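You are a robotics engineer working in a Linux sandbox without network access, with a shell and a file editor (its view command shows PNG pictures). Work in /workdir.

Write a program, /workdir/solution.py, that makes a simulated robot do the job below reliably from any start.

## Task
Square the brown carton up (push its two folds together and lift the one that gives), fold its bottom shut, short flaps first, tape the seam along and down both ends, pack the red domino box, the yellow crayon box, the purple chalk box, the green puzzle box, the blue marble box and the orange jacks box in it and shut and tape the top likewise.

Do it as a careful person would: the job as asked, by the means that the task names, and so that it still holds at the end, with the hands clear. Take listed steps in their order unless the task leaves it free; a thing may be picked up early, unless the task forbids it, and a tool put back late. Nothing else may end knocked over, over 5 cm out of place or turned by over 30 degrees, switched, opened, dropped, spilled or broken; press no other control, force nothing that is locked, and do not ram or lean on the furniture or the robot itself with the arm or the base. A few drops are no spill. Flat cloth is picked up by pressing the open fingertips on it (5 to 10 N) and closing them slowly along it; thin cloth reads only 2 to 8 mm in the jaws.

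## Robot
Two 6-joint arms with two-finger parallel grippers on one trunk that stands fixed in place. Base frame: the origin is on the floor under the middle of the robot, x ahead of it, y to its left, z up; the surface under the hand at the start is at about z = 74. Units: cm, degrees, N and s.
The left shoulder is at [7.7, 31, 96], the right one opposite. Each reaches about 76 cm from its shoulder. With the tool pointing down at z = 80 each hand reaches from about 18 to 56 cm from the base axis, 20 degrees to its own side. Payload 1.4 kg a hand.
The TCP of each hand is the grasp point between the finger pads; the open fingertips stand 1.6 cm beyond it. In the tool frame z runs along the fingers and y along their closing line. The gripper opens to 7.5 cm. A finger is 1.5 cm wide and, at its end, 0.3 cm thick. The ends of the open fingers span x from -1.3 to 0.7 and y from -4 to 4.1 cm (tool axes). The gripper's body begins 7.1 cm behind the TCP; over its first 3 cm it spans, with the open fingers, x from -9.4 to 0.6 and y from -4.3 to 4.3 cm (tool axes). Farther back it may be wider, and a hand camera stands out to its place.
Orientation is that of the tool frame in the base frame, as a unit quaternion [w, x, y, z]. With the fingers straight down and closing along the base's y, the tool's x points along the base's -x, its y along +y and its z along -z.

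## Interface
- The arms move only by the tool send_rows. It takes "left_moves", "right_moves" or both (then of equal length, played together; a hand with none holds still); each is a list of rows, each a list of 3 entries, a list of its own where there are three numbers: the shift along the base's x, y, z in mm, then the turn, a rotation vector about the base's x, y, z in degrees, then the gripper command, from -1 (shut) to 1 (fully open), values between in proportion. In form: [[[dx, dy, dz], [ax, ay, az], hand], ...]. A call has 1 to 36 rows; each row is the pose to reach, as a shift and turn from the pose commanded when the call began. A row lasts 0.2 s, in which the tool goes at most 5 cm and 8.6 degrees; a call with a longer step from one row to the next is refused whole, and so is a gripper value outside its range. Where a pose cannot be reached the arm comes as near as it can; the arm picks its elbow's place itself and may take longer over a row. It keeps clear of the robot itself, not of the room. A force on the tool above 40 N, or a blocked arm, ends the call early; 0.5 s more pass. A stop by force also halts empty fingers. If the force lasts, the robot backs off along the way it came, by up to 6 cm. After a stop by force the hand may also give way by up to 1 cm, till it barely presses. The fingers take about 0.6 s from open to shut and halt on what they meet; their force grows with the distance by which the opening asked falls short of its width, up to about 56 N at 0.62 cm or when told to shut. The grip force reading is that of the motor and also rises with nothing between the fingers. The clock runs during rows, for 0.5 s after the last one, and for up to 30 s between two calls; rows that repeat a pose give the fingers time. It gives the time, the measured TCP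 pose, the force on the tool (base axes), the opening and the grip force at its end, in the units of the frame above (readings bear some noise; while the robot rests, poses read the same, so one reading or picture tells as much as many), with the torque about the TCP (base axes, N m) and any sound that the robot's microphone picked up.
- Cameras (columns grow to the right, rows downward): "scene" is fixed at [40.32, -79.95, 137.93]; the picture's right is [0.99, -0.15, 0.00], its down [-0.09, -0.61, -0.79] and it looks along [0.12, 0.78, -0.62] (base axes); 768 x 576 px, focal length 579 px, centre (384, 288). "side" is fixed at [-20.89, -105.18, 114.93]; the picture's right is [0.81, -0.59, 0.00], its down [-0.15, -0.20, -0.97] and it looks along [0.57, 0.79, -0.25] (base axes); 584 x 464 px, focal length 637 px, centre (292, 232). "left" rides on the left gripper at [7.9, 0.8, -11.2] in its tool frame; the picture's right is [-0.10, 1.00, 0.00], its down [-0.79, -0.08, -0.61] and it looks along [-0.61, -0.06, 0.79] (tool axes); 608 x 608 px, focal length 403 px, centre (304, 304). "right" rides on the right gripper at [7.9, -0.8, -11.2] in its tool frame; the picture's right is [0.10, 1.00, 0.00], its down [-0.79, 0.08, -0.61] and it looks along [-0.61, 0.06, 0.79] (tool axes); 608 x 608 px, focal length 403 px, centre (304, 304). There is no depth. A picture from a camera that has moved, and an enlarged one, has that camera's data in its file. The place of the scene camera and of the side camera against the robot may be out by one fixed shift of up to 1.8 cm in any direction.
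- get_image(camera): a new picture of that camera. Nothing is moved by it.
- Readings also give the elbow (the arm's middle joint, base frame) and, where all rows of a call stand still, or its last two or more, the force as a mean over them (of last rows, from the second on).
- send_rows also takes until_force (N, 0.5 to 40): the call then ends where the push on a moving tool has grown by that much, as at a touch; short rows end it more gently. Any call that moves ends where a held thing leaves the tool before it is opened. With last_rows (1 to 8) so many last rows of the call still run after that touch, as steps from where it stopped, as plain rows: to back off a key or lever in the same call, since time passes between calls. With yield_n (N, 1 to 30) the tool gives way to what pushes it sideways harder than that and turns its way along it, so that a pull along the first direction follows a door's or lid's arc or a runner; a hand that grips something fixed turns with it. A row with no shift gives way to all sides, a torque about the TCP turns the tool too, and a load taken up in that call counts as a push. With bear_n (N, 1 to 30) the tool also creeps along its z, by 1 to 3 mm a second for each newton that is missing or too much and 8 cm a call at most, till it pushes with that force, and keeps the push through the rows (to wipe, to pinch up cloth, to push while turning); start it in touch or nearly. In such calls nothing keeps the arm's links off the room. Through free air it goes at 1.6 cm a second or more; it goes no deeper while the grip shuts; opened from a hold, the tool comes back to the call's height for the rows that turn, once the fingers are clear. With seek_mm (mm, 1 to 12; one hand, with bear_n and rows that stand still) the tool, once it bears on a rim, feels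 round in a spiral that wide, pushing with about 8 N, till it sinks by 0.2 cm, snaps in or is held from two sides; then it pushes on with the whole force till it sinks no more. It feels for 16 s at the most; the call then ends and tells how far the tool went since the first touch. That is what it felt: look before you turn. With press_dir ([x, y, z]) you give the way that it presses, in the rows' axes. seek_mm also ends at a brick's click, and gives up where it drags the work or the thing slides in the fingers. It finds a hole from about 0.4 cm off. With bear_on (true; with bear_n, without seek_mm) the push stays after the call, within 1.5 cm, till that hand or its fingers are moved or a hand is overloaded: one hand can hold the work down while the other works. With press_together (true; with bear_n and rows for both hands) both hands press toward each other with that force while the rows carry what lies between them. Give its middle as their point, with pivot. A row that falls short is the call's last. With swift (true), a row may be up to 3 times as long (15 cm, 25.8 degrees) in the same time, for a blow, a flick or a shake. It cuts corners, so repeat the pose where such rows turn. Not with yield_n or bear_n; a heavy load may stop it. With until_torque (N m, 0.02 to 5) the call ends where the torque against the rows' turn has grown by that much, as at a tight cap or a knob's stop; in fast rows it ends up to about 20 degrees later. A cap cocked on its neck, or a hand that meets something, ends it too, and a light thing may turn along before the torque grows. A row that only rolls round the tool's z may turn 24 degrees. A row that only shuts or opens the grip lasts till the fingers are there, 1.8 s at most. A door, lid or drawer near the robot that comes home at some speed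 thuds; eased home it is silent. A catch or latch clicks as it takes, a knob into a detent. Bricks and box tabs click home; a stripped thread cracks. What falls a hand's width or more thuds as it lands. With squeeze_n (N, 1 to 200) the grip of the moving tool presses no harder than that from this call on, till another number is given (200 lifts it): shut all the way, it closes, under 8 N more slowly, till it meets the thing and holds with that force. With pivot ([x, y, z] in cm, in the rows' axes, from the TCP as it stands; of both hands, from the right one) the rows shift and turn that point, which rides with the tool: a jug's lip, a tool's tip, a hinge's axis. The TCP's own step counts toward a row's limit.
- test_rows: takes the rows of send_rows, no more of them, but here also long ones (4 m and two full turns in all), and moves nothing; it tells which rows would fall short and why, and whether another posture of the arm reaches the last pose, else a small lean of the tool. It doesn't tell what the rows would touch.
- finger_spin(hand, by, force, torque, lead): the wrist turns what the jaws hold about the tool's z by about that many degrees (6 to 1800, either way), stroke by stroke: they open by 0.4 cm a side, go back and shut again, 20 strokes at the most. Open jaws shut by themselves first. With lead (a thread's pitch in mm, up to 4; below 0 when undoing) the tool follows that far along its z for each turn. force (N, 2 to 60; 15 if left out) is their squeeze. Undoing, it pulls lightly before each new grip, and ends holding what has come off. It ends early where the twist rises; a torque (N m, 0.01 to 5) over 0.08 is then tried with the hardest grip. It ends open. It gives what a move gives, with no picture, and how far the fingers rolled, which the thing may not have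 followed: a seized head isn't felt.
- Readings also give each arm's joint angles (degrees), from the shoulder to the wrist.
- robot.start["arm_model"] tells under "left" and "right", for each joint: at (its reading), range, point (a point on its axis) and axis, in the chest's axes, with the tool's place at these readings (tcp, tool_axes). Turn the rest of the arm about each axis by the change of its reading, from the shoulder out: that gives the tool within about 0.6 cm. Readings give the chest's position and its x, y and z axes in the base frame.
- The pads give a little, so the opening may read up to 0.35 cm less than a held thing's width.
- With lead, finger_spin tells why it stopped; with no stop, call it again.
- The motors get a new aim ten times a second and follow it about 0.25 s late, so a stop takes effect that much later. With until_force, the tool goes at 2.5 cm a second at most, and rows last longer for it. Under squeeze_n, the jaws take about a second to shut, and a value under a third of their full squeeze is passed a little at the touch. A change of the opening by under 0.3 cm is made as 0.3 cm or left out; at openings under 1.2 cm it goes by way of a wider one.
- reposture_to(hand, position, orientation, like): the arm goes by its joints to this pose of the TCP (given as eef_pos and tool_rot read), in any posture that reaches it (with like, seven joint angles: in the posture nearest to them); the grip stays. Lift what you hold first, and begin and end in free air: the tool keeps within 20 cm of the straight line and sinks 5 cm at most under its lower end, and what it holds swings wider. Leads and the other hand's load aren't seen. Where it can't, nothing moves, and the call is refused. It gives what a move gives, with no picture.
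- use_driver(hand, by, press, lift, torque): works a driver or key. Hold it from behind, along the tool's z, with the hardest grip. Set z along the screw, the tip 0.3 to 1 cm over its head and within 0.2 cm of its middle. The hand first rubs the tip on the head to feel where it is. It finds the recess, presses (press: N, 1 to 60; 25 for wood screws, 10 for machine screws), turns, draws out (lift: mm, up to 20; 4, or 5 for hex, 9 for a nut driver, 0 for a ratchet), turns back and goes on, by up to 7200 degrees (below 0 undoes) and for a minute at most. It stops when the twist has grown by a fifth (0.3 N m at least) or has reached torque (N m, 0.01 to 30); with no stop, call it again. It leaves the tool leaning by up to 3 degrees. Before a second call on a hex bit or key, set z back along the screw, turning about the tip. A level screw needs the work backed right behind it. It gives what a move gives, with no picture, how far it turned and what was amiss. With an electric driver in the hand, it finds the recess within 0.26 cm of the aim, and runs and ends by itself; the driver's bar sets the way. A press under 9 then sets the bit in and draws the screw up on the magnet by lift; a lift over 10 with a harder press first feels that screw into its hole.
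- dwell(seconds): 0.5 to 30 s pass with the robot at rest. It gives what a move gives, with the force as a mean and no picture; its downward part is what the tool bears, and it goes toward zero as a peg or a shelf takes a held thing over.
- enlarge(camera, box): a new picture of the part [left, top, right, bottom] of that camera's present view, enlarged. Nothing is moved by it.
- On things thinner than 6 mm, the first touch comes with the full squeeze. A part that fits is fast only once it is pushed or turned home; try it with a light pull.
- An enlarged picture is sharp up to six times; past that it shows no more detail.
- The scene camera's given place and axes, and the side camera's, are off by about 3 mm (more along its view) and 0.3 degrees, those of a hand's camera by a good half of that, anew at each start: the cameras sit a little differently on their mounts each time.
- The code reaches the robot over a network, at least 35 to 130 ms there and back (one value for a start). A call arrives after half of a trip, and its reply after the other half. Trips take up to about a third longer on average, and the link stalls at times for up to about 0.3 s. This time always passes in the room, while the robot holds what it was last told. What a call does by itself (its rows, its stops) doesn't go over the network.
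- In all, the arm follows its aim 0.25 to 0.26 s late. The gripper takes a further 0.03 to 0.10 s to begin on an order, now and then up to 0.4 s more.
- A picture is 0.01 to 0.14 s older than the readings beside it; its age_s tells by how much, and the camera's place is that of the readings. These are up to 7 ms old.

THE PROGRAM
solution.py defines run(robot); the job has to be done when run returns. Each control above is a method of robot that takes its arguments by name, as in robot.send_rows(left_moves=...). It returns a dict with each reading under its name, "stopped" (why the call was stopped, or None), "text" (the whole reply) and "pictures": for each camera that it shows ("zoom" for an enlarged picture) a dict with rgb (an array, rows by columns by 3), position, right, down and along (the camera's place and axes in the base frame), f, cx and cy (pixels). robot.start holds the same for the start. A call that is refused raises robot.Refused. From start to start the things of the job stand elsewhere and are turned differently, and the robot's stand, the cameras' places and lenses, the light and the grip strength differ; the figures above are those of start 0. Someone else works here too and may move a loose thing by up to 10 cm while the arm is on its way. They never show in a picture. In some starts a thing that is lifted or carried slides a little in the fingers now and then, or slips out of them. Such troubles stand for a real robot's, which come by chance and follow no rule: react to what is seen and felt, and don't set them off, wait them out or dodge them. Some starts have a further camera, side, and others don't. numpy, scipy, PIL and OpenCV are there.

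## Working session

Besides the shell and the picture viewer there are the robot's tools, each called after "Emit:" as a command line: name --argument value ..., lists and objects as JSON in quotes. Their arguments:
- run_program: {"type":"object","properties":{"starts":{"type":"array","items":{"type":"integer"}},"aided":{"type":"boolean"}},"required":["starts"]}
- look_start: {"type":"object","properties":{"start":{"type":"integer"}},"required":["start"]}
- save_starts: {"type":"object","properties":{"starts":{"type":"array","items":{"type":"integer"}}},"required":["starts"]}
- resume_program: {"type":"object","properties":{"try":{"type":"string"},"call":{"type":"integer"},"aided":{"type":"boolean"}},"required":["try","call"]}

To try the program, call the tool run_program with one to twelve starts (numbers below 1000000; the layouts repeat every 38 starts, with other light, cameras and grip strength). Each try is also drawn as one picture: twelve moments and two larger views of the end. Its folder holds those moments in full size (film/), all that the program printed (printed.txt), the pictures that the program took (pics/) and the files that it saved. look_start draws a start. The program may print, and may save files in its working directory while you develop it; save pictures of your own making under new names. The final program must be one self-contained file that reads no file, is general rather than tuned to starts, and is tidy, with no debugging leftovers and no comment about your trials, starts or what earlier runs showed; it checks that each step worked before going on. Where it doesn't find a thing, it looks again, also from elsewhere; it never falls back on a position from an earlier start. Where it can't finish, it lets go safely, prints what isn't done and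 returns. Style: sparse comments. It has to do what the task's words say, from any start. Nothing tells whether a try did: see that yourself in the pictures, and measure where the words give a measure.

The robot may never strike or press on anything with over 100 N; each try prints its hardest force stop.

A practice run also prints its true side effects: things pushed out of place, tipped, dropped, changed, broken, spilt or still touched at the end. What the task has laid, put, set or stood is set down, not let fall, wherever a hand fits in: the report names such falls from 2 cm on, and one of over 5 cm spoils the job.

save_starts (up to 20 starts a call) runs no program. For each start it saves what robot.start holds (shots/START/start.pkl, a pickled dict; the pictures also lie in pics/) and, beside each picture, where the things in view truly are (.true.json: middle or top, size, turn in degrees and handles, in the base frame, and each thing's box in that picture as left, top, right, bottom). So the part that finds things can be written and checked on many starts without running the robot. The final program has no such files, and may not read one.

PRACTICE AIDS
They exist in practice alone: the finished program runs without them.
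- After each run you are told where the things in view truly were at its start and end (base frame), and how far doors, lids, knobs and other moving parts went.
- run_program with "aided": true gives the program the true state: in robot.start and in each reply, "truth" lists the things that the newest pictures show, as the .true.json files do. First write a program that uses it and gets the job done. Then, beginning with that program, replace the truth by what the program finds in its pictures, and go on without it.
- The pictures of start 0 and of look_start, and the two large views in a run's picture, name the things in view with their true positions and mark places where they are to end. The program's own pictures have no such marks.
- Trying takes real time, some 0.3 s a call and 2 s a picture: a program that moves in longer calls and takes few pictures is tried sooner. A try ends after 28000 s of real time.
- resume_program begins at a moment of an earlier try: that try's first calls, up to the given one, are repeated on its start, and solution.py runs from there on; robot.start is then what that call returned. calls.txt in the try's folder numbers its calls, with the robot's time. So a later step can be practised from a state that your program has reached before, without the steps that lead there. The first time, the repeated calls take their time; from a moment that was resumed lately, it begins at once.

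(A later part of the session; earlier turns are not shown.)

```bash
cd /workdir; cat exp/sq.py; cat exp/gun.py
```

```text
def square(b,C):
    u,v=C[:3,0],C[:3,1]
    P=lambda a,z: apply(C,(a,0,z))
    lean=lambda d: aim(-Z*cosd(d)+u*sind(d), -v)
    L=lambda a,z,ln=36: tipat(P(a,z),lean(ln)); R=lambda a,z: tipat(P(a,z),lean(28))
    b.jaws(left=0,right=0)
    b.swing(left=L(-12.5,6),right=R(28.5,6))
    b.move(left=L(-12.5,1.2),right=R(28.5,1.2),step=1.5); b.settle(*HANDS)
    b.move(left=L(-12.5,0),right=R(28.5,0),push={'left':-3*Z,'right':-3*Z},rows=3)
    z0=b.miss('right')[2]; zl=b.miss('left')[2]
    b.move(right=R(28.5,z0+.3),push={'right':0*Z},rows=2); b.settle('right',within=.15)
    b.move(left=L(-11,zl),right=R(26,z0+.3),push={'left':-3*Z+4*u,'right':-4*u},rows=4)
    b.press(left=-3*Z+9*u,right=-9*u)
    dl,dr=b.miss('left')@u,b.miss('right')@u; log('  du',round(dl,1),round(dr,1),round(zl,1),round(z0,1))
    b.move(right=R(26+dr,z0+2.8),left=L(-11+dl,zl),step=.7)
    b.press(left=-3*Z+27*u,right=-27*u,rows=10); out=[wall_angle(peek(b))]
    def A(th,ln=28): return eased('right',tipat(P(dr+11+15*cosd(th),z0+15*sind(th))+lean(ln)[:,2]*np.interp(th,[2,30],[.3,1.5])+u*np.interp(th,[2,30],[0,.5]),lean(ln)))
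    for th,ff in ((20,22),(30,14),(45,8),(60,4),(75,2),(88,2)):
        b.move(right=A(th),push={'left':-3*Z+ff*u,'right':-ff*u},step=1.0); out.append(wall_angle(peek(b)))
    b.move(right=A(97,45),left=L(-11+dl,zl,42),push={'right':-2*u-2*Z},step=1); brief(b,'97'); out.append(wall_angle(peek(b)))
    b.press(right=-1.5*u-9*Z); brief(b,'down'); out.append(wall_angle(peek(b)))
    b.move(left=[L(-13,1,42),L(-18,5,42),L(-27,10,42)],push={'left':0*Z}); out.append(wall_angle(peek(b)))
    for th,ln,f in ((110,40,8),(122,30,6),(138,20,6)):
        b.move(right=A(th,ln),push={'right':-u-f*Z},step=1.0); out.append(wall_angle(peek(b)))
    brief(b,'over'); b.robot.dwell(seconds=6)
    b.move(right=[A(t,25) for t in (125,110,95)],push={'right':-2*Z},step=1.5)
    b.move(right=[shifted(A(80,25),2*u+Z),shifted(A(80,25),5*u+5*Z)],push={'right':0*Z})
    T=alltruth(b); log('SQ',out,wall_angle(T),tube_frame(T)[0][:3,3]-C[:3,3])

def pinch_pose(h,c,u,out=0,ln=45,yaw=15):
    s=side_of(h); v=np.cross(Z,u)
    R=aim(-Z*cosd(ln)+s*u*sind(ln), -v*cosd(yaw)+s*u*sind(yaw)*cosd(ln)+Z*sind(yaw)*sind(ln))
    return eased(h,pose(c-s*u*(11.2+out)-R@vec(.7,0,1.6),R))
def tubelog(b,tag):
    T=alltruth(b); C,th=tube_frame(T); u=C[:3,0]; brief(b,tag)
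    log('   mid',apply(C,(7.5*cosd(th),0,.17+7.5*sind(th))),'u',u,'topdir',round(atand(C[2,1],C[:3,1]@np.cross(Z,u))),th); return C,th
def tumble(b,c,u,c2,u2,up,F=4):
    both=lambda *a,**k: {h:pinch_pose(h,*a,**k) for h in HANDS}
    b.swing(**both(c+Z*5,u,out=4))
    b.move(**both(c,u,out=1.5)); b.settle(*HANDS)
    b.move(**both(c,u),push={'left':F*u,'right':-F*u},rows=5)
    out=(b.miss('right')-b.miss('left'))@u/2
    b.move(**both(c,u,out=out),rows=2); tubelog(b,f'squeeze {out:.1f}')
    for t in (.4,.7,1):
        b.move(**both(c+Z*t*(up-c[2]),u,out=out),step=.8); tubelog(b,'lift')
    snap(b,'lift',c+Z*5,r=25,cams=('side',))
    b.move(**both(vec(*c2[:2],up),u2,out=out),push={'left':F*u2,'right':-F*u2},step=1); tubelog(b,'carry')
    b.move(**both(c2,u2,out=out),step=.6); tubelog(b,'down')
    b.move(**both(c2,u2,out=2),push={'left':0*u,'right':0*u},rows=6); b.move(**both(c2+Z*3,u2,out=6)); tubelog(b,'free')
    snap(b,'free',c2,r=25,cams=('side',))

def box_frame(b):
    """origin: centre of the upper hinge plane; x along the seam to the robot's right, y away, z up"""
    T=alltruth(b); C,th=tube_frame(T); mid=apply(C,(7.5*cosd(th),0,.17+7.5*sind(th)))
    if DRY: return pose((44,-13,90.6),rot(Z,-90))
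    u=unit(C[:3,0]*(1,1,0)); u=u*np.sign(-u[1])
    return pose(mid+Z*4.55,np.column_stack([u,np.cross(Z,u),Z]))

def finger(p,R,opening=0.0,which=0):
    """tool pose with one fingertip (which=+1/-1 along tool y) at p"""
    return pose(np.asarray(p,float)-R@vec(0,which*opening/2,1.6),R)
def fold_short(b,B,top=120):
    u,v=B[:3,0],B[:3,1]
    def F(h,a,r=5.8,off=.5):
        s=side_of(h); d=s*u*sind(a)+Z*cosd(a); n=-s*u*cosd(a)+Z*sind(a); ln=np.interp(a,[0,45,90,135],[56,40,32,22])
        return tipat(apply(B,(-s*11,0,-.35))+d*r+n*off,aim(-Z*cosd(ln)+s*u*sind(ln),-s*u)),-n
    b.jaws(left=5,right=5)
    b.swing(**{h:F(h,0,off=3.5)[0] for h in HANDS}); b.settle(*HANDS); f=2.0
    b.move(**{h:F(h,0)[0] for h in HANDS})
    for a in list(range(12,top,16))+[top]:
        b.move(**{h:F(h,a)[0] for h in HANDS},push={h:f*F(h,a)[1] for h in HANDS},step=1)
        lag=[-b.miss(h)@F(h,a)[1] for h in HANDS]; log(a,round(f,1),np.round(lag,1),cshort(alltruth(b)))
        f=np.clip(f+1.5*np.mean(lag)+.3,1,8)
    snap(b,'short',B[:3,3],r=22,cams=('side',))
    b.move(**{h:[F(h,a)[0] for a in (90,60)] for h in HANDS},push={h:0*Z for h in HANDS},step=1.5)
    b.move(**{h:F(h,30,r=9,off=2)[0] for h in HANDS}); log('out',cshort(alltruth(b)))
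def fold_far(b,B):
    u,v=B[:3,0],B[:3,1]
    def S(h,a,r,p=None,w=0,y=0,x=5.8,ln=32,back=0,off=0):
        s=side_of(h); R=rot(u,a if p is None else p)@aim(-Z*cosd(ln)+s*u*sind(ln),-s*u)
        return shifted(finger(apply(B,(-s*x,7.5+y,0))+rot(u,a)@(Z*r+v*off),R,w,np.sign(R[:,1]@v)),-R[:,2]*back)
    both=lambda *a,**k: {h:S(h,*a,**k) for h in HANDS}
    each=lambda x: {h:x for h in HANDS}
    st=lambda t: log(t,cshort(alltruth(b)))
    b.jaws(left=6,right=6)
    b.move(**both(15,10.5,y=2.2)); b.settle(*HANDS)
    b.move(**both(15,5,y=1),step=1.2); b.move(**both(15,1.3),step=1); b.settle(*HANDS,tries=1); st('down')
    b.move(**both(15,.8),opening=each(1.5),rows=6)
    b.jaws(left=0,right=0,squeeze=25,rows=5); st('pinch')
    b.move(**both(51,.8),push=each(-2.5*Z),turn=3); st(51)
    E=lambda a,back=0: S('left',a,5.5,x=8.2,ln=74,back=back)
    b.move(left=S('left',51,.8),opening={'left':2},push={'left':0*Z,'right':-5*Z},rows=3)
    b.move(left=[S('left',51,4,x=7.5,ln=45),E(51)],step=1.2,turn=5); b.settle('left',tries=1); b.jaws(left=0,rows=5); st('regrip'); log(b.width('left'))
    b.press(left=-6*Z,right=0*Z); b.jaws(right=2); b.move(right=S('right',51,.8,back=10),step=1.5); st('r out')
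    b.move(left=E(74),push={'left':-7*Z},turn=2.5); st(76); brief(b,'76')
    P=lambda a,off: S('right',a,5.5,p=5,x=1.5,ln=45,off=off)
    b.jaws(right=0); b.move(right=[shifted(b.goal('right'),3*Z),P(73,4)]); b.settle('right')
    b.move(right=P(73,.3),step=1); b.press(right=-13*Z-1.5*v,left=0*Z); st('r on')
    b.move(left=shifted(E(74),1.1*Z),opening={'left':3},rows=5); st('l open'); brief(b,'open'); b.move(left=shifted(E(74,5),1.1*Z),step=1.2); st('l out')
    b.move(right=P(90,.3),push={'right':-17*Z},step=.5); b.move(left=shifted(E(74,5),9*Z)); st('pinned'); brief(b,'pin')
def fold_near(b,B):
    u,v=B[:3,0],B[:3,1]; pin=b.miss('right')@v; drift=0
    def N(a,off=0,r=5.9,w=3.6):
        R=rot(u,np.interp(a,[0,90],[20,0]))@aim(-Z*cosd(40)+u*sind(40),-u); b.arm['left'].tip=vec(.5,-np.sign(R[:,1]@v)*w/2,1.6)
        return pose(apply(B,(-3,-7.5+drift,0))+rot(u,-a)@(Z*r-v*(.4+off))-R@b.arm['left'].tip,R)
    b.jaws(left=3.6); b.swing(left=shifted(N(0,1.5),5*Z)); b.settle('left'); b.move(left=N(0,1.5),step=1.5); more=0
    for a,f in ((0,1),(10,3.5),(20,5.5),(32,6.5),(45,7.5),(60,8.5),(75,9.5),(90,11)):
        F=(f+more)*rot(u,-a)@v
        b.move(left=N(a),push={'left':F,'right':-19*Z-v*(F@v)},step=1,rows=3); drift=b.miss('right')@v-pin
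        lag=(apply(N(a),b.arm['left'].tip)-apply(b.read('left'),b.arm['left'].tip))@rot(u,-a)@v; more=np.clip(more+1.5*lag,-1,5); log(a,cshort(alltruth(b)),round(lag,1),round(drift,1))
    b.arm['left'].tip=FINGERTIP; b.press(left=-24*Z,right=-3*Z); brief(b,'both')
    b.move(right=shifted(b.goal('right'),5*Z+3*u),push={'right':0*Z},step=1); b.arm['right'].tip=FINGERTIP; brief(b,'held')
    snap(b,'held',B[:3,3],r=20,cams=('side','scene'))
ROLLER=vec(15.0,-5.8,2.9)
def gun_frame(b,guess):
    T={**alltruth(b),**truth(b.robot.get_image(camera='right'))}; g=T.get('red tape gun')
    if DRY or not g: log('  no gun'); return guess
    log('  GUN',g['centre'],g['yaw'],g.get('tilt'))
    return pose((*g['centre'][:2],TABLE),rot(Z,g['yaw']))
def pick_gun(b):
    b.jaws(right=7.5); b.swing(right=[shifted(b.goal('right'),vec(-3,-12,4)),pose((42,-52,93),rot(Z,-30)@DOWN)]); G=G0=gun_frame(b,pose((53.3,-58.1,74),rot(Z,-13))); a=b.arm['right']; first=pose((-5,-2,2.3),DOWN)
    b.jaws(right=7.5); b.swing(right=shifted(G@first,7*Z)); b.settle('right')
    b.move(right=G@first,step=1.5); b.settle('right',tries=1); b.jaws(right=0,squeeze=200,rows=5); a.weight,a.centre=4.5,vec(-9,2,0)
    T=pose((44,-57,76.4),rot(Z,-120)@DOWN)
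    b.move(right=[shifted(b.goal('right'),4*Z),shifted(T,4*Z)]); a.weight=0; b.move(right=T,step=1); b.jaws(right=7.5); b.move(right=shifted(T,8*Z))
    G=gun_frame(b,T@inv(first)); hold=pose((-4.5,-1.9,2.1),aim(-Z*cosd(15)+X*sind(15),X))
    b.swing(right=shifted(G@hold,Z*7)); b.settle('right'); b.move(right=G@hold,step=1.5); b.settle('right',tries=1); b.jaws(right=0,rows=5)
    if not DRY: hold=inv(gun_frame(b,G))@b.read('right')
    a.weight,a.centre,a.tip=4.5,apply(inv(hold),(4,0,2.9)),apply(inv(hold),ROLLER)
    b.move(right=shifted(b.goal('right'),Z*8),step=1.5); return hold,G0
def gun_pose(B,hold,x,z,phi,y=0):
    s=-B[:3,0]; a=-Z*cosd(phi)+s*sind(phi); c=-np.cross(s,Z)
    R=np.column_stack([a,np.cross(c,a),c]); return pose(apply(B,(x,y,z))-R@ROLLER,R)@hold
def gunlog(b,B,hold,tag,full=True):
    G=inv(B)@b.read('right')@inv(hold); T=alltruth(b) if full else {}; c=T.get('brown carton'); f=flaps(T)
    log(f"{tag} {apply(G,ROLLER).round(1)} phi {atand(-G[0,0],-G[2,0]):.0f} F{b.force('right').round(0)}",c and (c['centre'],c['yaw'],c['tilt']) or '',*[v for k,v in f.items() if k in('fbf','bbf')],*[k for k in T if 'tape' in k and k!='red tape gun'],
        *[l for l in b.last['text'].split('\n') if not l.startswith(('left','right','clock','chest','stops'))])
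    return apply(G,ROLLER)
def heard(b): return ' '.join(l[7:] for l in b.last['text'].split('\n') if l.startswith('heard'))
def strip(b,B,hold,shift=True):
    u,v=B[:3,0],B[:3,1]; S=dict(y=0.0)
    def at(): return apply(inv(B)@b.read('right')@inv(hold),ROLLER)
    def go(x,z,phi=12,fx=0,fz=0,tag='',full=False,step=.6,rows=2,fix=.6):
        b.move(right=gun_pose(B,hold,x,z,phi,S['y']),push={'right':fx*u+fz*Z},step=step,turn=4,rows=rows); r=at(); S['y']=np.clip(S['y']-fix*r[1],-2,2)
        T=alltruth(b) if full else {}; c=T.get('brown carton'); f=flaps(T)
        if tag: log(f"{tag} to {x:.1f},{z:.1f} f {fx:.1f},{fz:.1f} -> {r.round(1)} y {S['y']:.1f}",heard(b),c and (c['centre'],c['yaw'],c['tilt']) or '',*[v for k,v in f.items() if k in('fbf','bbf')])
        return r
    V=lambda t,x=0,cams=('side',): snap(b,t,apply(B,(x,0,0)),r=14,cams=cams)
    go(17,4,step=2,fix=0); go(8.5,4,step=2,fix=0); b.settle('right'); z=3.0
    for k in range(12):
        r=go(8.5,z,fix=0)
        if r[2]-z>.6 or (DRY and k>3): break
        z-=.4
    z0=r[2]
    go(8.5,4,step=1.5,fix=0); go(15,4,step=2,fix=0); go(15,z0-7.5,step=2,fix=0); b.settle('right')
    r=go(12,z0-7.5,12,-1); r=go(r[0],z0-7.5,12,-3,tag='on')
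    for z in (-7.5,-5.5,-3.5,-2): r=go(r[0],z0+z,12,-5,1.,tag='up')
    x0=r[0]
    go(x0-.3,z0-.8,12,-5,0,tag='edge'); go(x0-.8,z0+.2,12,-1,0,tag='over'); r=go(x0-2,z0+.2,12,0,0,tag='over')
    go(x0-2,z0,12,-1.5,-5,tag='press',rows=3); z=z0
    for x in (7.5,5.5,4): r=go(x,z,15,-2,-7,tag='top'); z=np.clip(r[2],z0-1,z0+.5)
    if shift:
        T=b.goal('left'); b.move(left=shifted(T,2*Z),push={'left':0*Z},step=.6); b.move(left=shifted(T,2*Z-5.5*u)); b.move(left=shifted(T,-5.5*u),push={'left':-12*Z},step=.6)
    for x in (2,0,-2): r=go(x,z,25,-2,-7,tag='top',full=x==2); z=np.clip(r[2],z0-1,z0+.5)
    for phi in (40,48,54,60,66):
        go(-2,z,phi,0,-5,tag=f'tilt{phi}')
        if 'snap' in heard(b): break
    go(-2,z+3,phi,0,0,tag='lift',fix=0); go(8,z+9,30,0,0,tag='away',step=2,fix=0); V('strip',4)
def couple(b,B,z,a0,a1,wall,half,off):
    """turn the carton clockwise from a0 to a1 by a fingertip on each of two opposite walls"""
    c=apply(B,(0,0,z)); u=B[:3,0]
    def P(h,a,out=0,up=0):
        s=side_of(h); n=s*rot(Z,wall-a)@-u; t=np.cross(n,Z)*(-1); p=c+n*(half+.5+out)-t*off+Z*up
        return eased(h,tipat(p,aim(-Z*cosd(30)-s*Y*sind(30)+X*.1,-X)))
    both=lambda *a,**k: {h:P(h,*a,**k) for h in HANDS}
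    b.swing(**{h:P(h,a0,2.5,6) for h in HANDS}); b.move(**both(a0,2.5)); b.settle(*HANDS); b.move(**both(a0),step=1)
    for a in np.linspace(a0,a1,5)[1:]:
        b.move(**{h:[P(h,k) for k in np.linspace(a-(a1-a0)/4,a,4)[1:]] for h in HANDS},step=1); N=box_frame(b); log('  turn',a,N[:3,3],round(atand(N[1,0],N[0,0])),b.miss('left'),b.miss('right'))
    b.move(**both(a1,2.5),step=1); b.move(**both(a1,3,6))
```

```bash
cd /workdir; cat exp/devlib.py; cat mk.sh l.sh v.sh; cat dev/dry.py dev/V.py; cat /tmp/t1.py
```

```text
# ---- development helpers
import json, pickle, time, os
np.set_printoptions(precision=2, suppress=True, linewidth=200)
_LOG = open('log.txt', 'a')
def log(*a):
    print(*a, file=_LOG, flush=True)
def truth(r):
    return {t['name']: t for t in r.get('truth', [])}
def cstate(T):
    c = T.get('brown carton')
    s = f"{c['centre']} yaw {c['yaw']} tilt {c['tilt']}" if c else '-'
    for k, t in T.items():
        if k.startswith('brown carton') and 'now' in t:
            s += ' ' + ''.join(w[0] for w in k.split()[2:]) + '=' + str(t['now'])
    return s
def stat(b, tag='', hands=HANDS):
    for h in hands:
        A, B = b.goal(h), b.read(h)
        log(f"[{b.last['clock']}] {tag} {h[0]} cmd{A[:3,3]} err{B[:3,3]-A[:3,3]} rot{to_rotvec(B[:3,:3]@A[:3,:3].T)} F{b.force(h)} M{np.array(b.last[h+'_wrist_torque'])} w{b.width(h)} q{b.joints(h).round(0)}")
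    extra = {k: v for k, v in b.last.items() if k not in ('text','truth','pictures','clock','chest position','chest axes','arm_model') and not k.startswith(('left_','right_')) and 'joints allow' not in k and v}
    if extra: log('   ', extra)
def snap(b, tag, centre=None, r=22, cams=('scene',)):
    for cam in cams:
        if centre is None or cam in HANDS:
            rep = b.robot.get_image(camera=cam); p = rep['pictures'][cam]
        else:
            if cam not in _CAM: _CAM[cam] = b.picture(cam)
            c = _CAM[cam]; uv = project(c, centre); H, W = c['rgb'].shape[:2]
            s = c['f'] * r / ((np.asarray(centre) - c['position']) @ c['along'])
            box = [max(0, uv[0]-s*4/3), max(0, uv[1]-s), min(W, uv[0]+s*4/3), min(H, uv[1]+s)]
            rep = b.robot.enlarge(camera=cam, box=[int(v) for v in box]); p = rep['pictures']['zoom']
        _N[0] += 1
        name = f's{_N[0]:03d}_{tag}_{cam}'
        cv2.imwrite(name + '.png', p['rgb'][..., ::-1])
        pickle.dump(dict(pic={k: v for k, v in p.items() if k != 'rgb'}, truth=rep.get('truth'), last={k: v for k, v in b.last.items() if k not in ('pictures','truth')}), open(name + '.pkl', 'wb'))
        if 'truth' in rep and cam == cams[-1]: log('  TRUE', tag, cstate(truth(rep)))
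    return truth(rep)
_CAM = {}; _N = [0]
def tipat(p, R, ahead=1.6):
    return pose(np.asarray(p,float) - R[:,2]*ahead, R)
class Counter:
    def __init__(self, robot, n=0):
        self._r, self.n, self.start, self.Refused = robot, n, robot.start, robot.Refused
    def __getattr__(self, name):
        f = getattr(self._r, name)
        def g(**k):
            self.n += 1
            return f(**k)
        return g
def begin(robot, ck=None):
    if ck is None:
        return Bot(Counter(robot)), {}
    d = pickle.load(open('/workdir/runs/' + ck + '.ck', 'rb'))
    rob = Counter(robot, d['n']); rob.start = d['last']
    b = Bot(rob); _N[0] = d['N']
    for h in HANDS: b.arm[h].__dict__.update(d['arms'][h])
    return b, d['state']
def checkpoint(b, name, **state):
    pickle.dump(dict(n=b.robot.n, last=b.last, N=_N[0], state=state, arms={h: a.__dict__ for h, a in b.arm.items()}), open(name + '.ck', 'wb'))
    log('CHECKPOINT', name, 'call', b.robot.n)
def peek(b, tag=''):
    T = truth(b.robot.get_image(camera='side')); log('  TRUE', tag, cstate(T)); return T
def brief(b, tag, hands=HANDS):
    log(f"[{b.last['clock']}] {tag} " + ' | '.join(f"{h[0]} {b.read(h)[:3,3].round(1)} e{(b.read(h)[:3,3]-b.goal(h)[:3,3]).round(1)} r{to_rotvec(b.read(h)[:3,:3]@b.goal(h)[:3,:3].T).round(0)} F{b.force(h).round(0)}" for h in hands), b.last['stopped'] or '')
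def flaps(T):
    return {''.join(w[0] for w in k.split()[2:]): t['now'] for k, t in T.items() if k.startswith('brown carton') and 'now' in t}
_play = Bot.play
def _checked(self, poses, push=None, **o):
    for h, path in poses.items():
        ms = [ik(h, T) for T in path]; i = int(np.argmin([m[1] for m in ms]))
        if ms[i][1] < 0: log('  !! REACH', h, i, len(path), path[i][:3,3], ms[i][0].round(0), round(ms[i][1],1))
    why = _play(self, poses, push, **o)
    if why: log('  !! STOP', why[:150])
    return why
Bot.play = _checked
def gun(b, cam='right'):
    r=b.robot.get_image(camera=cam); g=truth(r).get('red tape gun')
    log('  GUN',g and (g['centre'],g['yaw'],g['tilt'],g['handles'],g['foot_top_z']), [k for k in truth(r) if 'tape' in k and k!='red tape gun']); return g

def cshort(T):
    f=flaps(T); c=T.get('brown carton')
    w=f.get('lw',f.get('rw',180-f['bw'] if 'bw' in f else None))
    return (f"{c['centre']} yaw {c['yaw']} tilt {c['tilt']}" if c else '-')+f' wall {w} '+' '.join(f'{k}={v}' for k,v in sorted(f.items()) if k.endswith('f') and abs(v)>1)
cstate=cshort
def flat_frame(T):
    ref={'left wall':(-3.5,0),'back wall':(15,0),'right wall':(18.5,0),'front bottom flap':(0,-8.4),'front top flap':(0,8.4),'back bottom flap':(15,-8.4),'back top flap':(15,8.4),'left bottom flap':(-3.5,-8),'left top flap':(-3.5,8),'right bottom flap':(18.5,-8),'right top flap':(18.5,8)}
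    A=np.array([v for k,v in ref.items() if 'brown carton '+k in T]); B=np.array([T['brown carton '+k]['centre'][:2] for k in ref if 'brown carton '+k in T])
    a,b=A-A.mean(0),B-B.mean(0); yaw=atand((a[:,0]*b[:,1]-a[:,1]*b[:,0]).sum(),(a*b).sum()); R=rot(Z,yaw)
    return pose((*(B.mean(0)-R[:2,:2]@A.mean(0)),74),R)
def alltruth(b):
    T={}
    for cam in ('side','scene'): T.update(truth(b.robot.get_image(camera=cam)))
    return T
def wall_angle(T):
    f=flaps(T); return f.get('lw',f.get('rw',180-f['bw'] if 'bw' in f else None))
def tube_frame(T):
    """root frame (u, top-ward, front->back), origin at the front wall's outer face"""
    th=wall_angle(T); c,s=cosd(th),sind(th); ref={}
    for e,sg in (('bottom',-1),('top',1)):
        ref[f'front {e} flap']=(0,sg*4.55,.17); ref[f'back {e} flap']=(15*c,sg*4.55,.17+15*s)
        ref[f'left {e} flap']=(-11+7.5*c,sg*4.2,.17+7.5*s); ref[f'right {e} flap']=(11+7.5*c,sg*4.2,.17+7.5*s)
    A=[v for k,v in ref.items() if 'brown carton '+k in T]; B=[T['brown carton '+k]['pivot'] for k in ref if 'brown carton '+k in T]
    for k,v in {'left wall':(-11+7.5*c,0,.17+7.5*s),'right wall':(11+7.5*c,0,.17+7.5*s),'back wall':(15*c,0,.17+15*s),'':(0,0,.17)}.items():
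        n=('brown carton '+k).strip()
        if n in T: A.append(v); B.append(T[n]['centre'])
    A,B=np.array(A,float),np.array(B,float)
    R=Rotation.align_vectors(B-B.mean(0),A-A.mean(0))[0].as_matrix()
    return pose(B.mean(0)-R@A.mean(0),R),th
class Abort(Exception): pass
DRY=False; _BOT=[None]; _TRUTH={}
HULL=np.array([(x,y,z) for x in (-9.4,.6) for y in (-4.3,4.3) for z in (-7.1,-10.1)]+[(7.9+x,y,-11.2+z) for x,z in ((2.2,0),(0,2.2),(0,-2.2)) for y in (-2,2)]+[(-4.4+3.5*cosd(a),3.5*sind(a),-19) for a in range(0,360,45)])
def _checked(self, poses, push=None, **o):
    for h, path in poses.items():
        ms = [ik(h, T) for T in path]; i = int(np.argmin([m[1] for m in ms]))
        if ms[i][1] < -1:
            log('  !! REACH', h, i, len(path), path[i][:3,3], ms[i][0].round(0), round(ms[i][1],1))
            if not DRY: raise Abort('reach')
        low=min(apply(T,HULL)[:,2].min() for T in path)
        if low<74.5: log('  !! LOW',h,round(low,1),path[-1][:3,3])
    why = _play(self, poses, push, **o)
    if why and not o.get('until_force'): log('  !! STOP', why[:150]); raise Abort('stop')
    return why
Bot.play = _checked
_begin=begin
def begin(robot,ck=None):
    b,st=_begin(robot,ck); _BOT[0]=b
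    if DRY and ck: robot.T=robot.T+st.get('_truth',[])
    return b,st
_checkpoint=checkpoint
def checkpoint(b,name,**state):
    T=list(alltruth(b).values()); _checkpoint(b,name,_truth=T,**state)
def run(robot):
    try: main(robot)
    except Exception as e:
        import traceback; log('ABORT',repr(e)[:200],[(f.name,f.lineno) for f in traceback.extract_tb(e.__traceback__)][1:])
        if not DRY: snap(_BOT[0],'abort',(45,-12,85),r=28,cams=('side',))
_eased=eased; _EASE=[0]
def eased(h,T,point=FINGERTIP,margin=3.0):
    U=_eased(h,T,point,margin); _EASE[0]=max(_EASE[0],gap(T,U)[1]); return U
_checked0=_checked
def _checked(self,poses,push=None,**o):
    if _EASE[0]>(12 if DRY else 25):
        import traceback; log('  !! eased',round(_EASE[0]),[(f.name,f.lineno) for f in traceback.extract_stack()][-3])
    _EASE[0]=0
    return _checked0(self,poses,push,**o)
Bot.play=_checked
#!/bin/bash
# usage: mk.sh exp/file.py  -> solution.py = src/*.py + devlib + file
cd /workdir; cat src/*.py exp/devlib.py "$@" > solution.py; python3 -m py_compile solution.py && echo built
#!/bin/bash
cd /workdir; d=$(ls -d runs/* | tail -1); for f in ${d%%_*}_*/log.txt; do echo $f; grep -v "${1:-^$}" $f | cut -c1-230; done
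#!/bin/bash
# usage: v.sh cols width [glob] [rundir]
cd /workdir; rm -f pics/a.png; d=${4:-$(ls -d runs/* | tail -1)}; python3 dev/mont.py pics/a.png $1 $2 $(ls $d/s${3:-*}.png) 2>/dev/null
"""Dry run: the mock robot follows its commands exactly; truth stays as stored. usage: dry.py [start]"""
import sys, os, pickle, runpy, numpy as np, glob, json
from scipy.spatial.transform import Rotation as Ro
os.makedirs('/tmp/dry',exist_ok=True); os.chdir('/tmp/dry'); open('log.txt','w').close()
G=runpy.run_path('/workdir/solution.py'); G=G['run'].__globals__
s=int(sys.argv[1]) if len(sys.argv)>1 else 0
class Mock:
    class Refused(Exception): pass
    def __init__(self):
        self.start=pickle.load(open(f'/workdir/shots/{s}/start.pkl','rb')); T={}
        for f in glob.glob(f'/workdir/shots/{s}/pics/*.true.json'):
            d=json.load(open(f)); d=d if isinstance(d,list) else d.get('things',d)
            for t in d: T.setdefault(t['name'],t)
        self.start['truth']=self.T=list(T.values()); self.pics=self.start['pictures']; self.dry=True
    def rep(self):
        b=G['_BOT'][0]; r=dict(b.last); r['stopped']=None; r['truth']=self.T
        for h in G['HANDS']:
            T=b.goal(h); x,y,z,w=Ro.from_matrix(T[:3,:3]).as_quat(); r[h+'_eef_pos']=list(T[:3,3]); r[h+'_tool_rot']=[w,x,y,z]
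        return r
    def send_rows(self,**k): return self.rep()
    def dwell(self,**k): return self.rep()
    def get_image(self,camera): return {**self.rep(),'pictures':{camera:self.pics.get(camera,self.pics['scene'])}}
    def enlarge(self,camera,box): return {**self.rep(),'pictures':{'zoom':self.pics['scene']}}
G['DRY']=True
LEAD={}; _c=G['Arm'].command
def cmd(self,T,push):
    import traceback
    U=_c(self,T,push); q=G['ik'](self.name,U)[0]; d=q-G['ik'](self.name,T)[0]; f=[f for f in traceback.extract_stack() if f.filename.endswith('solution.py') and f.name not in('play','move','press','_checked','<listcomp>','settle')][-1]
    k=(f.name,f.lineno,self.name)
    if k not in LEAD or np.abs(d).max()>LEAD[k][0]: LEAD[k]=(np.abs(d).max(),d.round(0).tolist(),np.round(G['gap'](T,U),1).tolist(),q.round(0).tolist())
    return U
G['Arm'].command=cmd
G['run'](Mock())
print(''.join(l[:200] for l in open('log.txt') if '!!' in l or 'ABORT' in l or l.startswith('#')) or 'dry ok')
if len(sys.argv)>2:
    for k,v in sorted(LEAD.items(),key=lambda t:-t[1][0])[:int(sys.argv[2])]: print(k,np.round(v[0],1),v[1:])
import glob, pickle, json, os, sys, time
for _f in sorted(glob.glob('/workdir/src2/*.py')): exec(open(_f).read())
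np.set_printoptions(precision=2, suppress=True, linewidth=200)
def save(name,im): cv2.imwrite('/workdir/pics/'+name+'.png',np.ascontiguousarray(im[...,::-1]))
def truths(s):
    T={}
    for f in glob.glob(f'/workdir/shots/{s}/pics/*.true.json'):
        d=json.load(open(f)); d=d if isinstance(d,list) else d.get('things',d)
        for t in d: T.setdefault(t['name'],t)
    return T
def flat_true(T):
    ref={'left wall':(-3.5,0),'back wall':(15,0),'right wall':(18.5,0),'front bottom flap':(0,-8.4),'front top flap':(0,8.4),'back bottom flap':(15,-8.4),'back top flap':(15,8.4),'left bottom flap':(-3.5,-8),'left top flap':(-3.5,8),'right bottom flap':(18.5,-8),'right top flap':(18.5,8)}
    A=np.array([v for k,v in ref.items() if 'brown carton '+k in T]); B=np.array([T['brown carton '+k]['centre'][:2] for k in ref if 'brown carton '+k in T])
    a,b=A-A.mean(0),B-B.mean(0); yaw=atand((a[:,0]*b[:,1]-a[:,1]*b[:,0]).sum(),(a*b).sum()); R=rot(Z,yaw)
    return pose((*(B.mean(0)-R[:2,:2]@A.mean(0)),74),R)@pose((7.5,0,0))
class Fake:
    def __init__(self,start): self.start=start
def startbot(s): return Bot(Fake(pickle.load(open(f'/workdir/shots/{s}/start.pkl','rb'))))
def load(f):
    d=pickle.load(open(f[:-4]+'.pkl','rb')); p=d['pic']; p['rgb']=cv2.imread(f)[...,::-1].copy(); d['T']={t['name']:t for t in d.get('truth') or []}
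    return p,d
def loadview(b,f):
    p,d=load(f); b.last=d['last']; v=b.view(f[:-4].split('_')[-1],picture=p); v.truth=d['T']; return v
def draw(v,items,k=1.0,mask=True,crop=None):
    im=cv2.resize((v.rgb*255*(.55+.45*v.free[...,None] if mask else 1)).astype('u1'),None,fx=k,fy=k,interpolation=cv2.INTER_CUBIC); allp=[]
    for sh,T in items:
        p,al,ac,out,_=sh.seen_from(apply(inv(T),v.T[:3,3])); allp.append(v.project(apply(T,p))*k)
        for a,b,o in zip(v.project(apply(T,p-.15*al))*k-.5,v.project(apply(T,p+.15*al))*k-.5,out):
            if np.abs(a).max()<5000 and np.abs(b).max()<5000: cv2.line(im,tuple((a*8).round().astype(int).tolist()),tuple((b*8).round().astype(int).tolist()),(255,0,255) if o else (0,255,0),1,cv2.LINE_AA,3)
    if crop:
        P=np.vstack(allp); lo=np.maximum(P.min(0)-crop,0).astype(int); hi=np.maximum((P.max(0)+crop).astype(int),lo+5); im=im[lo[1]:hi[1],lo[0]:hi[0]]
    return im
def tile(ims,cols,w=None):
    if w: ims=[cv2.resize(i,None,fx=w/max(i.shape[:2]),fy=w/max(i.shape[:2]),interpolation=cv2.INTER_AREA) for i in ims if i.size]
    H=max(i.shape[0] for i in ims); W=max(i.shape[1] for i in ims); ims=[np.pad(i,((0,H-i.shape[0]),(0,W-i.shape[1]),(0,0))) for i in ims]; ims+=[ims[0]*0]*(-len(ims)%cols)
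    return np.vstack([np.hstack(ims[i:i+cols]) for i in range(0,len(ims),cols)])
exec(open('/workdir/dev/V.py').read())
def hand_parts(w):
    o=w/2
    fing=[[(.7,s*o,1.6),(-1.3,s*o,1.6),(.7,s*(o+.4),1.6),(-1.3,s*(o+.4),1.6),(.7,s*o,-7.1),(-7.5,s*o,-7.1),(.7,s*(o+.4),-7.1),(-3.5,s*(o+3.2),-6.5),(-1.5,s*(o+3.2),-6.5),(-1,s*(o+1.3),-1.5)] for s in (-1,1)]
    return fing+[[(x,y,z) for x in (-9.4,.6) for y in (-4.8,4.8) for z in (-7.1,-11)]]
FL=sleeve(2); print(len(FL.rows)); res=[]; ims=[]
import time; t0=time.time()
for s in (8,17,22):
    C=carton_frame(truths(s))
    for f in sorted(glob.glob(f'/workdir/runs/046_start{s}/s*_cal_*.png')):
        p,d=load(f); h=f[:-4].split('_')[-1]; R=readT(d['last'],h); T0=camT(p); v=View(p,T0)
        for part in hand_parts(7.5): v.cover(apply(R,part))
        best=None; mid=apply(C,(7.5,0,0)); D=np.linalg.norm(mid-T0[:3,3]); g=np.arange(-6,6.1,1.)*D/57
        sh=(g[:,None,None]*T0[:3,0]+g[None,:,None]*T0[:3,1]).reshape(-1,3)
        for roll in range(-6,7,2):
            U=turned(C,rot(mid-T0[:3,3],roll),mid); sc,_=v.agreement(FL,U,sh,.8); i=sc.argmax()
            if best is None or sc[i]>best[0]: best=sc[i],roll,sh[i]
        a=unit(mid-T0[:3,3]); b=unit(mid+best[2]-T0[:3,3]); Rr=from_rotvec(np.degrees(np.cross(a,b)))@rot(a,best[1]); T1=pose(T0[:3,3],Rr.T@T0[:3,:3]); x=np.zeros(6); v.T=T1
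        for reach,sc in ((1.2,5),(.8,3),(.5,2),(.3,1.2),(.2,.8),(.15,.7)):
            P,uv,n,tot=v.edges(FL,C,reach); W=apply(C,P); fn=lambda x:((v.project(W,nudged(T1,x))-uv)*n).sum(1)
            x,H=robust_fit(fn,x,sc,np.array([.5,.5,.5,3,3,3])); v.T=nudged(T1,x)
        r=fn(x); E=inv(R)@v.T@inv(T0)@R
        res.append(dict(s=s,h=h,f=f,R=R,T0=T0,T=v.T,H=H,C=C,P=P,uv=uv,n=n))
        if 0: print(f[-18:-4],round(best[0],2),tot,(np.abs(r)<1).sum(),np.median(np.abs(r)).round(2),E[:3,3],to_rotvec(E[:3,:3]),ik(h,R)[0].round())
        if s==8 and f[-18:-14] in ('s005','s013') or 'start8/s027' in f: ims.append(draw(v,[(FL,C)],1.3))
print(time.time()-t0); pickle.dump(res,open('/tmp/cal.pkl','wb')); save('a',tile(ims,3))
```

```bash
cd /workdir; cat src/b_bot.py; ls exp; cat exp/e24.py
```

```text
# ---------------------------------------------------------------- motion


class Failure(Exception):
    pass


def grip_for(opening):
    return float(np.clip(2 * opening / 7.5 - 1, -1, 1))


class Arm:
    """What one arm is meant to do, and the command that makes its soft joints do it."""

    def __init__(self, name, start, width):
        self.name, self.goal, self.sent = name, start, start
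        self.grip = min(1.0, 2 * width / 7.4 - 1)
        self.push, self.tip = np.zeros(3), FINGERTIP
        self.weight, self.centre = 0.0, np.zeros(3)
        self.way, self.turning, self.trim = np.zeros(6), ik(name, start)[0], np.zeros(6)

    def command(self, T, push):
        q = ik(self.name, T)[0]
        moved = np.abs(q - self.turning) > 0.15
        self.way = np.where(moved, np.sign(q - self.turning), self.way)
        self.turning = np.where(moved, q, self.turning)
        lead = give(self.name, q, push, self.tip) + give(self.name, q, Z * self.weight, self.centre)
        q = np.clip(q + lead + self.trim + self.way * STICTION, Q_LOW - 1, Q_HIGH + 1)
        q[2] = max(q[2], FORE_BEND + 6)
        return fk(self.name, q)


class Bot:
    """Moves the hands through poses given in the base frame."""

    def __init__(self, robot):
        self.robot = robot
        self.last = robot.start
        self.arm = {h: Arm(h, self.read(h), self.width(h)) for h in HANDS}

    def read(self, hand):
        w, x, y, z = self.last[hand + "_tool_rot"]
        return pose(self.last[hand + "_eef_pos"], Rotation.from_quat([x, y, z, w]).as_matrix())

    def goal(self, hand):
        return self.arm[hand].goal

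    def joints(self, hand):
        return ik(hand, self.read(hand))[0]

    def force(self, hand):
        return np.array(self.last[hand + "_contact_force"], float)

    def width(self, hand):
        return float(self.last[hand + "_gripper_width"])

    def send(self, rows, opening=None, **options):
        """Sends poses as they are, splitting long steps. Returns the reason if they were cut short."""
        rows = {h: [self.arm[h].sent] + r for h, r in rows.items()}
        fine = {h: [] for h in rows}
        for i in range(1, len(next(iter(rows.values())))):
            steps = np.array([gap(r[i - 1], r[i]) for r in rows.values()]) / (4.9, 8.4)
            n = max(1, int(np.ceil(steps.max())))
            for h, r in rows.items():
                fine[h] += [blend(r[i - 1], r[i], (k + 1) / n) for k in range(n)]
        count, grips = len(next(iter(fine.values()))), {}
        for h in fine:
            arm = self.arm[h]
            old, arm.grip = arm.grip, grip_for(opening[h]) if h in (opening or {}) else arm.grip
            grips[h] = np.linspace(old, arm.grip, count + 1)[1:]
        for first in range(0, count, 36):
            moves = {}
            for h, r in fine.items():
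                arm = self.arm[h]
                moves[h + "_moves"] = [[(10 * (T[:3, 3] - arm.sent[:3, 3])).tolist(),
                                        to_rotvec(T[:3, :3] @ arm.sent[:3, :3].T).tolist(), float(grip)]
                                       for T, grip in zip(r[first:first + 36], grips[h][first:])]
                arm.sent = r[first:first + 36][-1]
            self.last = self.robot.send_rows(**moves, **options)
            why = self.last["stopped"] or "; ".join(str(v) for k, v in self.last.items() if "out of reach" in k)
            if why:
                for h in fine:
                    self.arm[h].sent = self.arm[h].goal = self.read(h)
                return why
        return None

    def play(self, poses, push=None, **options):
        """One row for each pose; a hand's push changes evenly to the new one on the way."""
        poses = {**{h: [self.goal(h)] for h in push or {}}, **poses}
        count, rows = max(len(p) for p in poses.values()), {}
        for h, path in poses.items():
            arm = self.arm[h]
            old, new = arm.push, np.asarray((push or {}).get(h, arm.push), float)
            rows[h] = [arm.command(path[min(i, len(path) - 1)], old + (new - old) * (i + 1) / count)
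                       for i in range(count)]
            arm.goal, arm.push = path[-1], new
        return self.send(rows, **options)

    def move(self, step=2.5, turn=6.0, rows=1, **ways):
        """Straight lines through each hand's waypoints; the hands pass their waypoints together."""
        options = {k: ways.pop(k) for k in list(ways) if k not in HANDS}
        ways = {h: [self.goal(h)] + (w if isinstance(w, list) else [w]) for h, w in ways.items()}
        poses = {h: [] for h in ways}
        for i in range(1, max(len(w) for w in ways.values())):
            ends = {h: (w[min(i - 1, len(w) - 1)], w[min(i, len(w) - 1)]) for h, w in ways.items()}
            n = max(max(gap(*e)[0] / step, gap(*e)[1] / turn) for e in ends.values())
            n = max(rows, int(np.ceil(n - 1e-6)))
            for h, e in ends.items():
                poses[h] += [eased(h, blend(*e, (k + 1) / n), self.arm[h].tip) for k in range(n)]
        return self.play(poses, **options)

    def press(self, rows=4, **forces):
        return self.play({h: [self.goal(h)] * rows for h in forces}, forces)

    def swing(self, step=3.5, turn=7.0, **goals):
        """Moves by the joints, through each hand's waypoints."""
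        poses = {}
        for hand, goal in goals.items():
            way = [eased(hand, T, self.arm[hand].tip) for T in (goal if isinstance(goal, list) else [goal])]
            qs = [ik(hand, T)[0] for T in [self.goal(hand)] + way]
            poses[hand], self.arm[hand].trim = [], np.zeros(6)
            for a, b in zip(qs, qs[1:]):
                probe = [fk(hand, a + (b - a) * t) for t in np.linspace(0, 1, 9)]
                n = 8 * max(max(gap(A, B)[0] / step, gap(A, B)[1] / turn) for A, B in zip(probe, probe[1:]))
                n = max(1, int(np.ceil(n)))
                poses[hand] += [fk(hand, a + (b - a) * (k + 1) / n) for k in range(n)]
        return self.play(poses)

    def settle(self, *hands, within=0.25, tries=3):
        """In free air: trims the commands until the tips are where they are meant to be."""
        for _ in range(tries):
            off = [h for h in hands if np.linalg.norm(self.miss(h)) > within]
            if not off:
                break
            for h in off:
                arm = self.arm[h]
                error = ik(h, arm.goal)[0] - self.joints(h)
                error[np.abs(error) < 0.2 * STICTION + 0.05] = 0
                reverse = error * arm.way < 0
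                arm.trim = arm.trim + np.where(reverse, 0.3, 0.9) * error
                arm.way = np.where(error != 0, np.sign(error), arm.way)
            self.play({h: [self.goal(h)] * 2 for h in off})

    def miss(self, hand):
        tip = self.arm[hand].tip
        return apply(self.read(hand), tip) - apply(self.goal(hand), tip)

    def jaws(self, rows=4, squeeze=None, **widths):
        """Sets the openings, in cm."""
        for h, w in widths.items():
            self.arm[h].grip = grip_for(w)
        options = {} if squeeze is None else {"squeeze_n": squeeze}
        return self.send({h: [self.arm[h].sent] * rows for h in widths}, **options)

    def picture(self, camera, box=None):
        if box is None:
            return self.robot.get_image(camera=camera)["pictures"][camera]
        return self.robot.enlarge(camera=camera, box=[int(round(b)) for b in box])["pictures"]["zoom"]


def project(pic, pts):
    d = np.asarray(pts, float) - pic["position"]
    depth = np.maximum(d @ pic["along"], 1e-3)
    return np.stack([pic["cx"] + pic["f"] * (d @ pic["right"]) / depth,
                     pic["cy"] + pic["f"] * (d @ pic["down"]) / depth], -1)


devlib.py
e1.py
e10.py
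e11.py
e12.py
e13.py
e14.py
e15.py
e16.py
e17.py
e18.py
e19.py
e2.py
e20.py
e21.py
e22.py
e23.py
e24.py
e3.py
e4.py
e5.py
e6.py
e7.py
e8.py
e9.py
gun.py
sq.py
CAM=vec(7.9,0,-11.2); ALONG=unit(vec(-.61,0,.79))
def main(robot):
    b,_=begin(robot); T=alltruth(b) if 'side' in robot.start['pictures'] else truth(robot.get_image(camera='scene')); T.update(truth(robot.start))
    C=flat_frame(T); mid=apply(C,(7.5,0,0)); rng=np.random.default_rng(5)
    home={h:b.goal(h) for h in HANDS}; snap(b,'start',cams=HANDS)
    park={'left':pose((22,52,98),DOWN),'right':pose((20,-55,98),DOWN)}
    b.swing(**park); snap(b,'all',cams=('scene',)); snap(b,'zoom',mid,r=24,cams=('scene',))
    for h in HANDS:
        s=side_of(h); P=[]
        while len(P)<16:
            p=rng.uniform((24,-45 if s<0 else -15,92),(56,8 if s<0 else 25,118)); d=unit(mid+rng.normal(0,3,3)*(1,1,0)-p)
            if not 27<np.linalg.norm(mid-p)<55: continue
            R=rot(d,rng.uniform(-180,180))@aim(d,X)@aim(ALONG,X).T; U=pose(p-R@CAM,R); q,m=ik(h,U)
            if m>10 and U[2,3]>84 and U[0,3]<58 and apply(U,HULL)[:,2].min()>84 and apply(U,HULL)[:,0].max()<60 and chain(h,q)[3][0]>20 and abs(q[5])<100 and abs(q[4]-90)<60: P.append((q[5],U))
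        for _,U in sorted(P,key=lambda t:t[0]):
            b.swing(**{h:U}); b.robot.dwell(seconds=.5); b.last=b.robot.dwell(seconds=.5); snap(b,'cal',cams=(h,))
        b.swing(**{h:park[h]})
```

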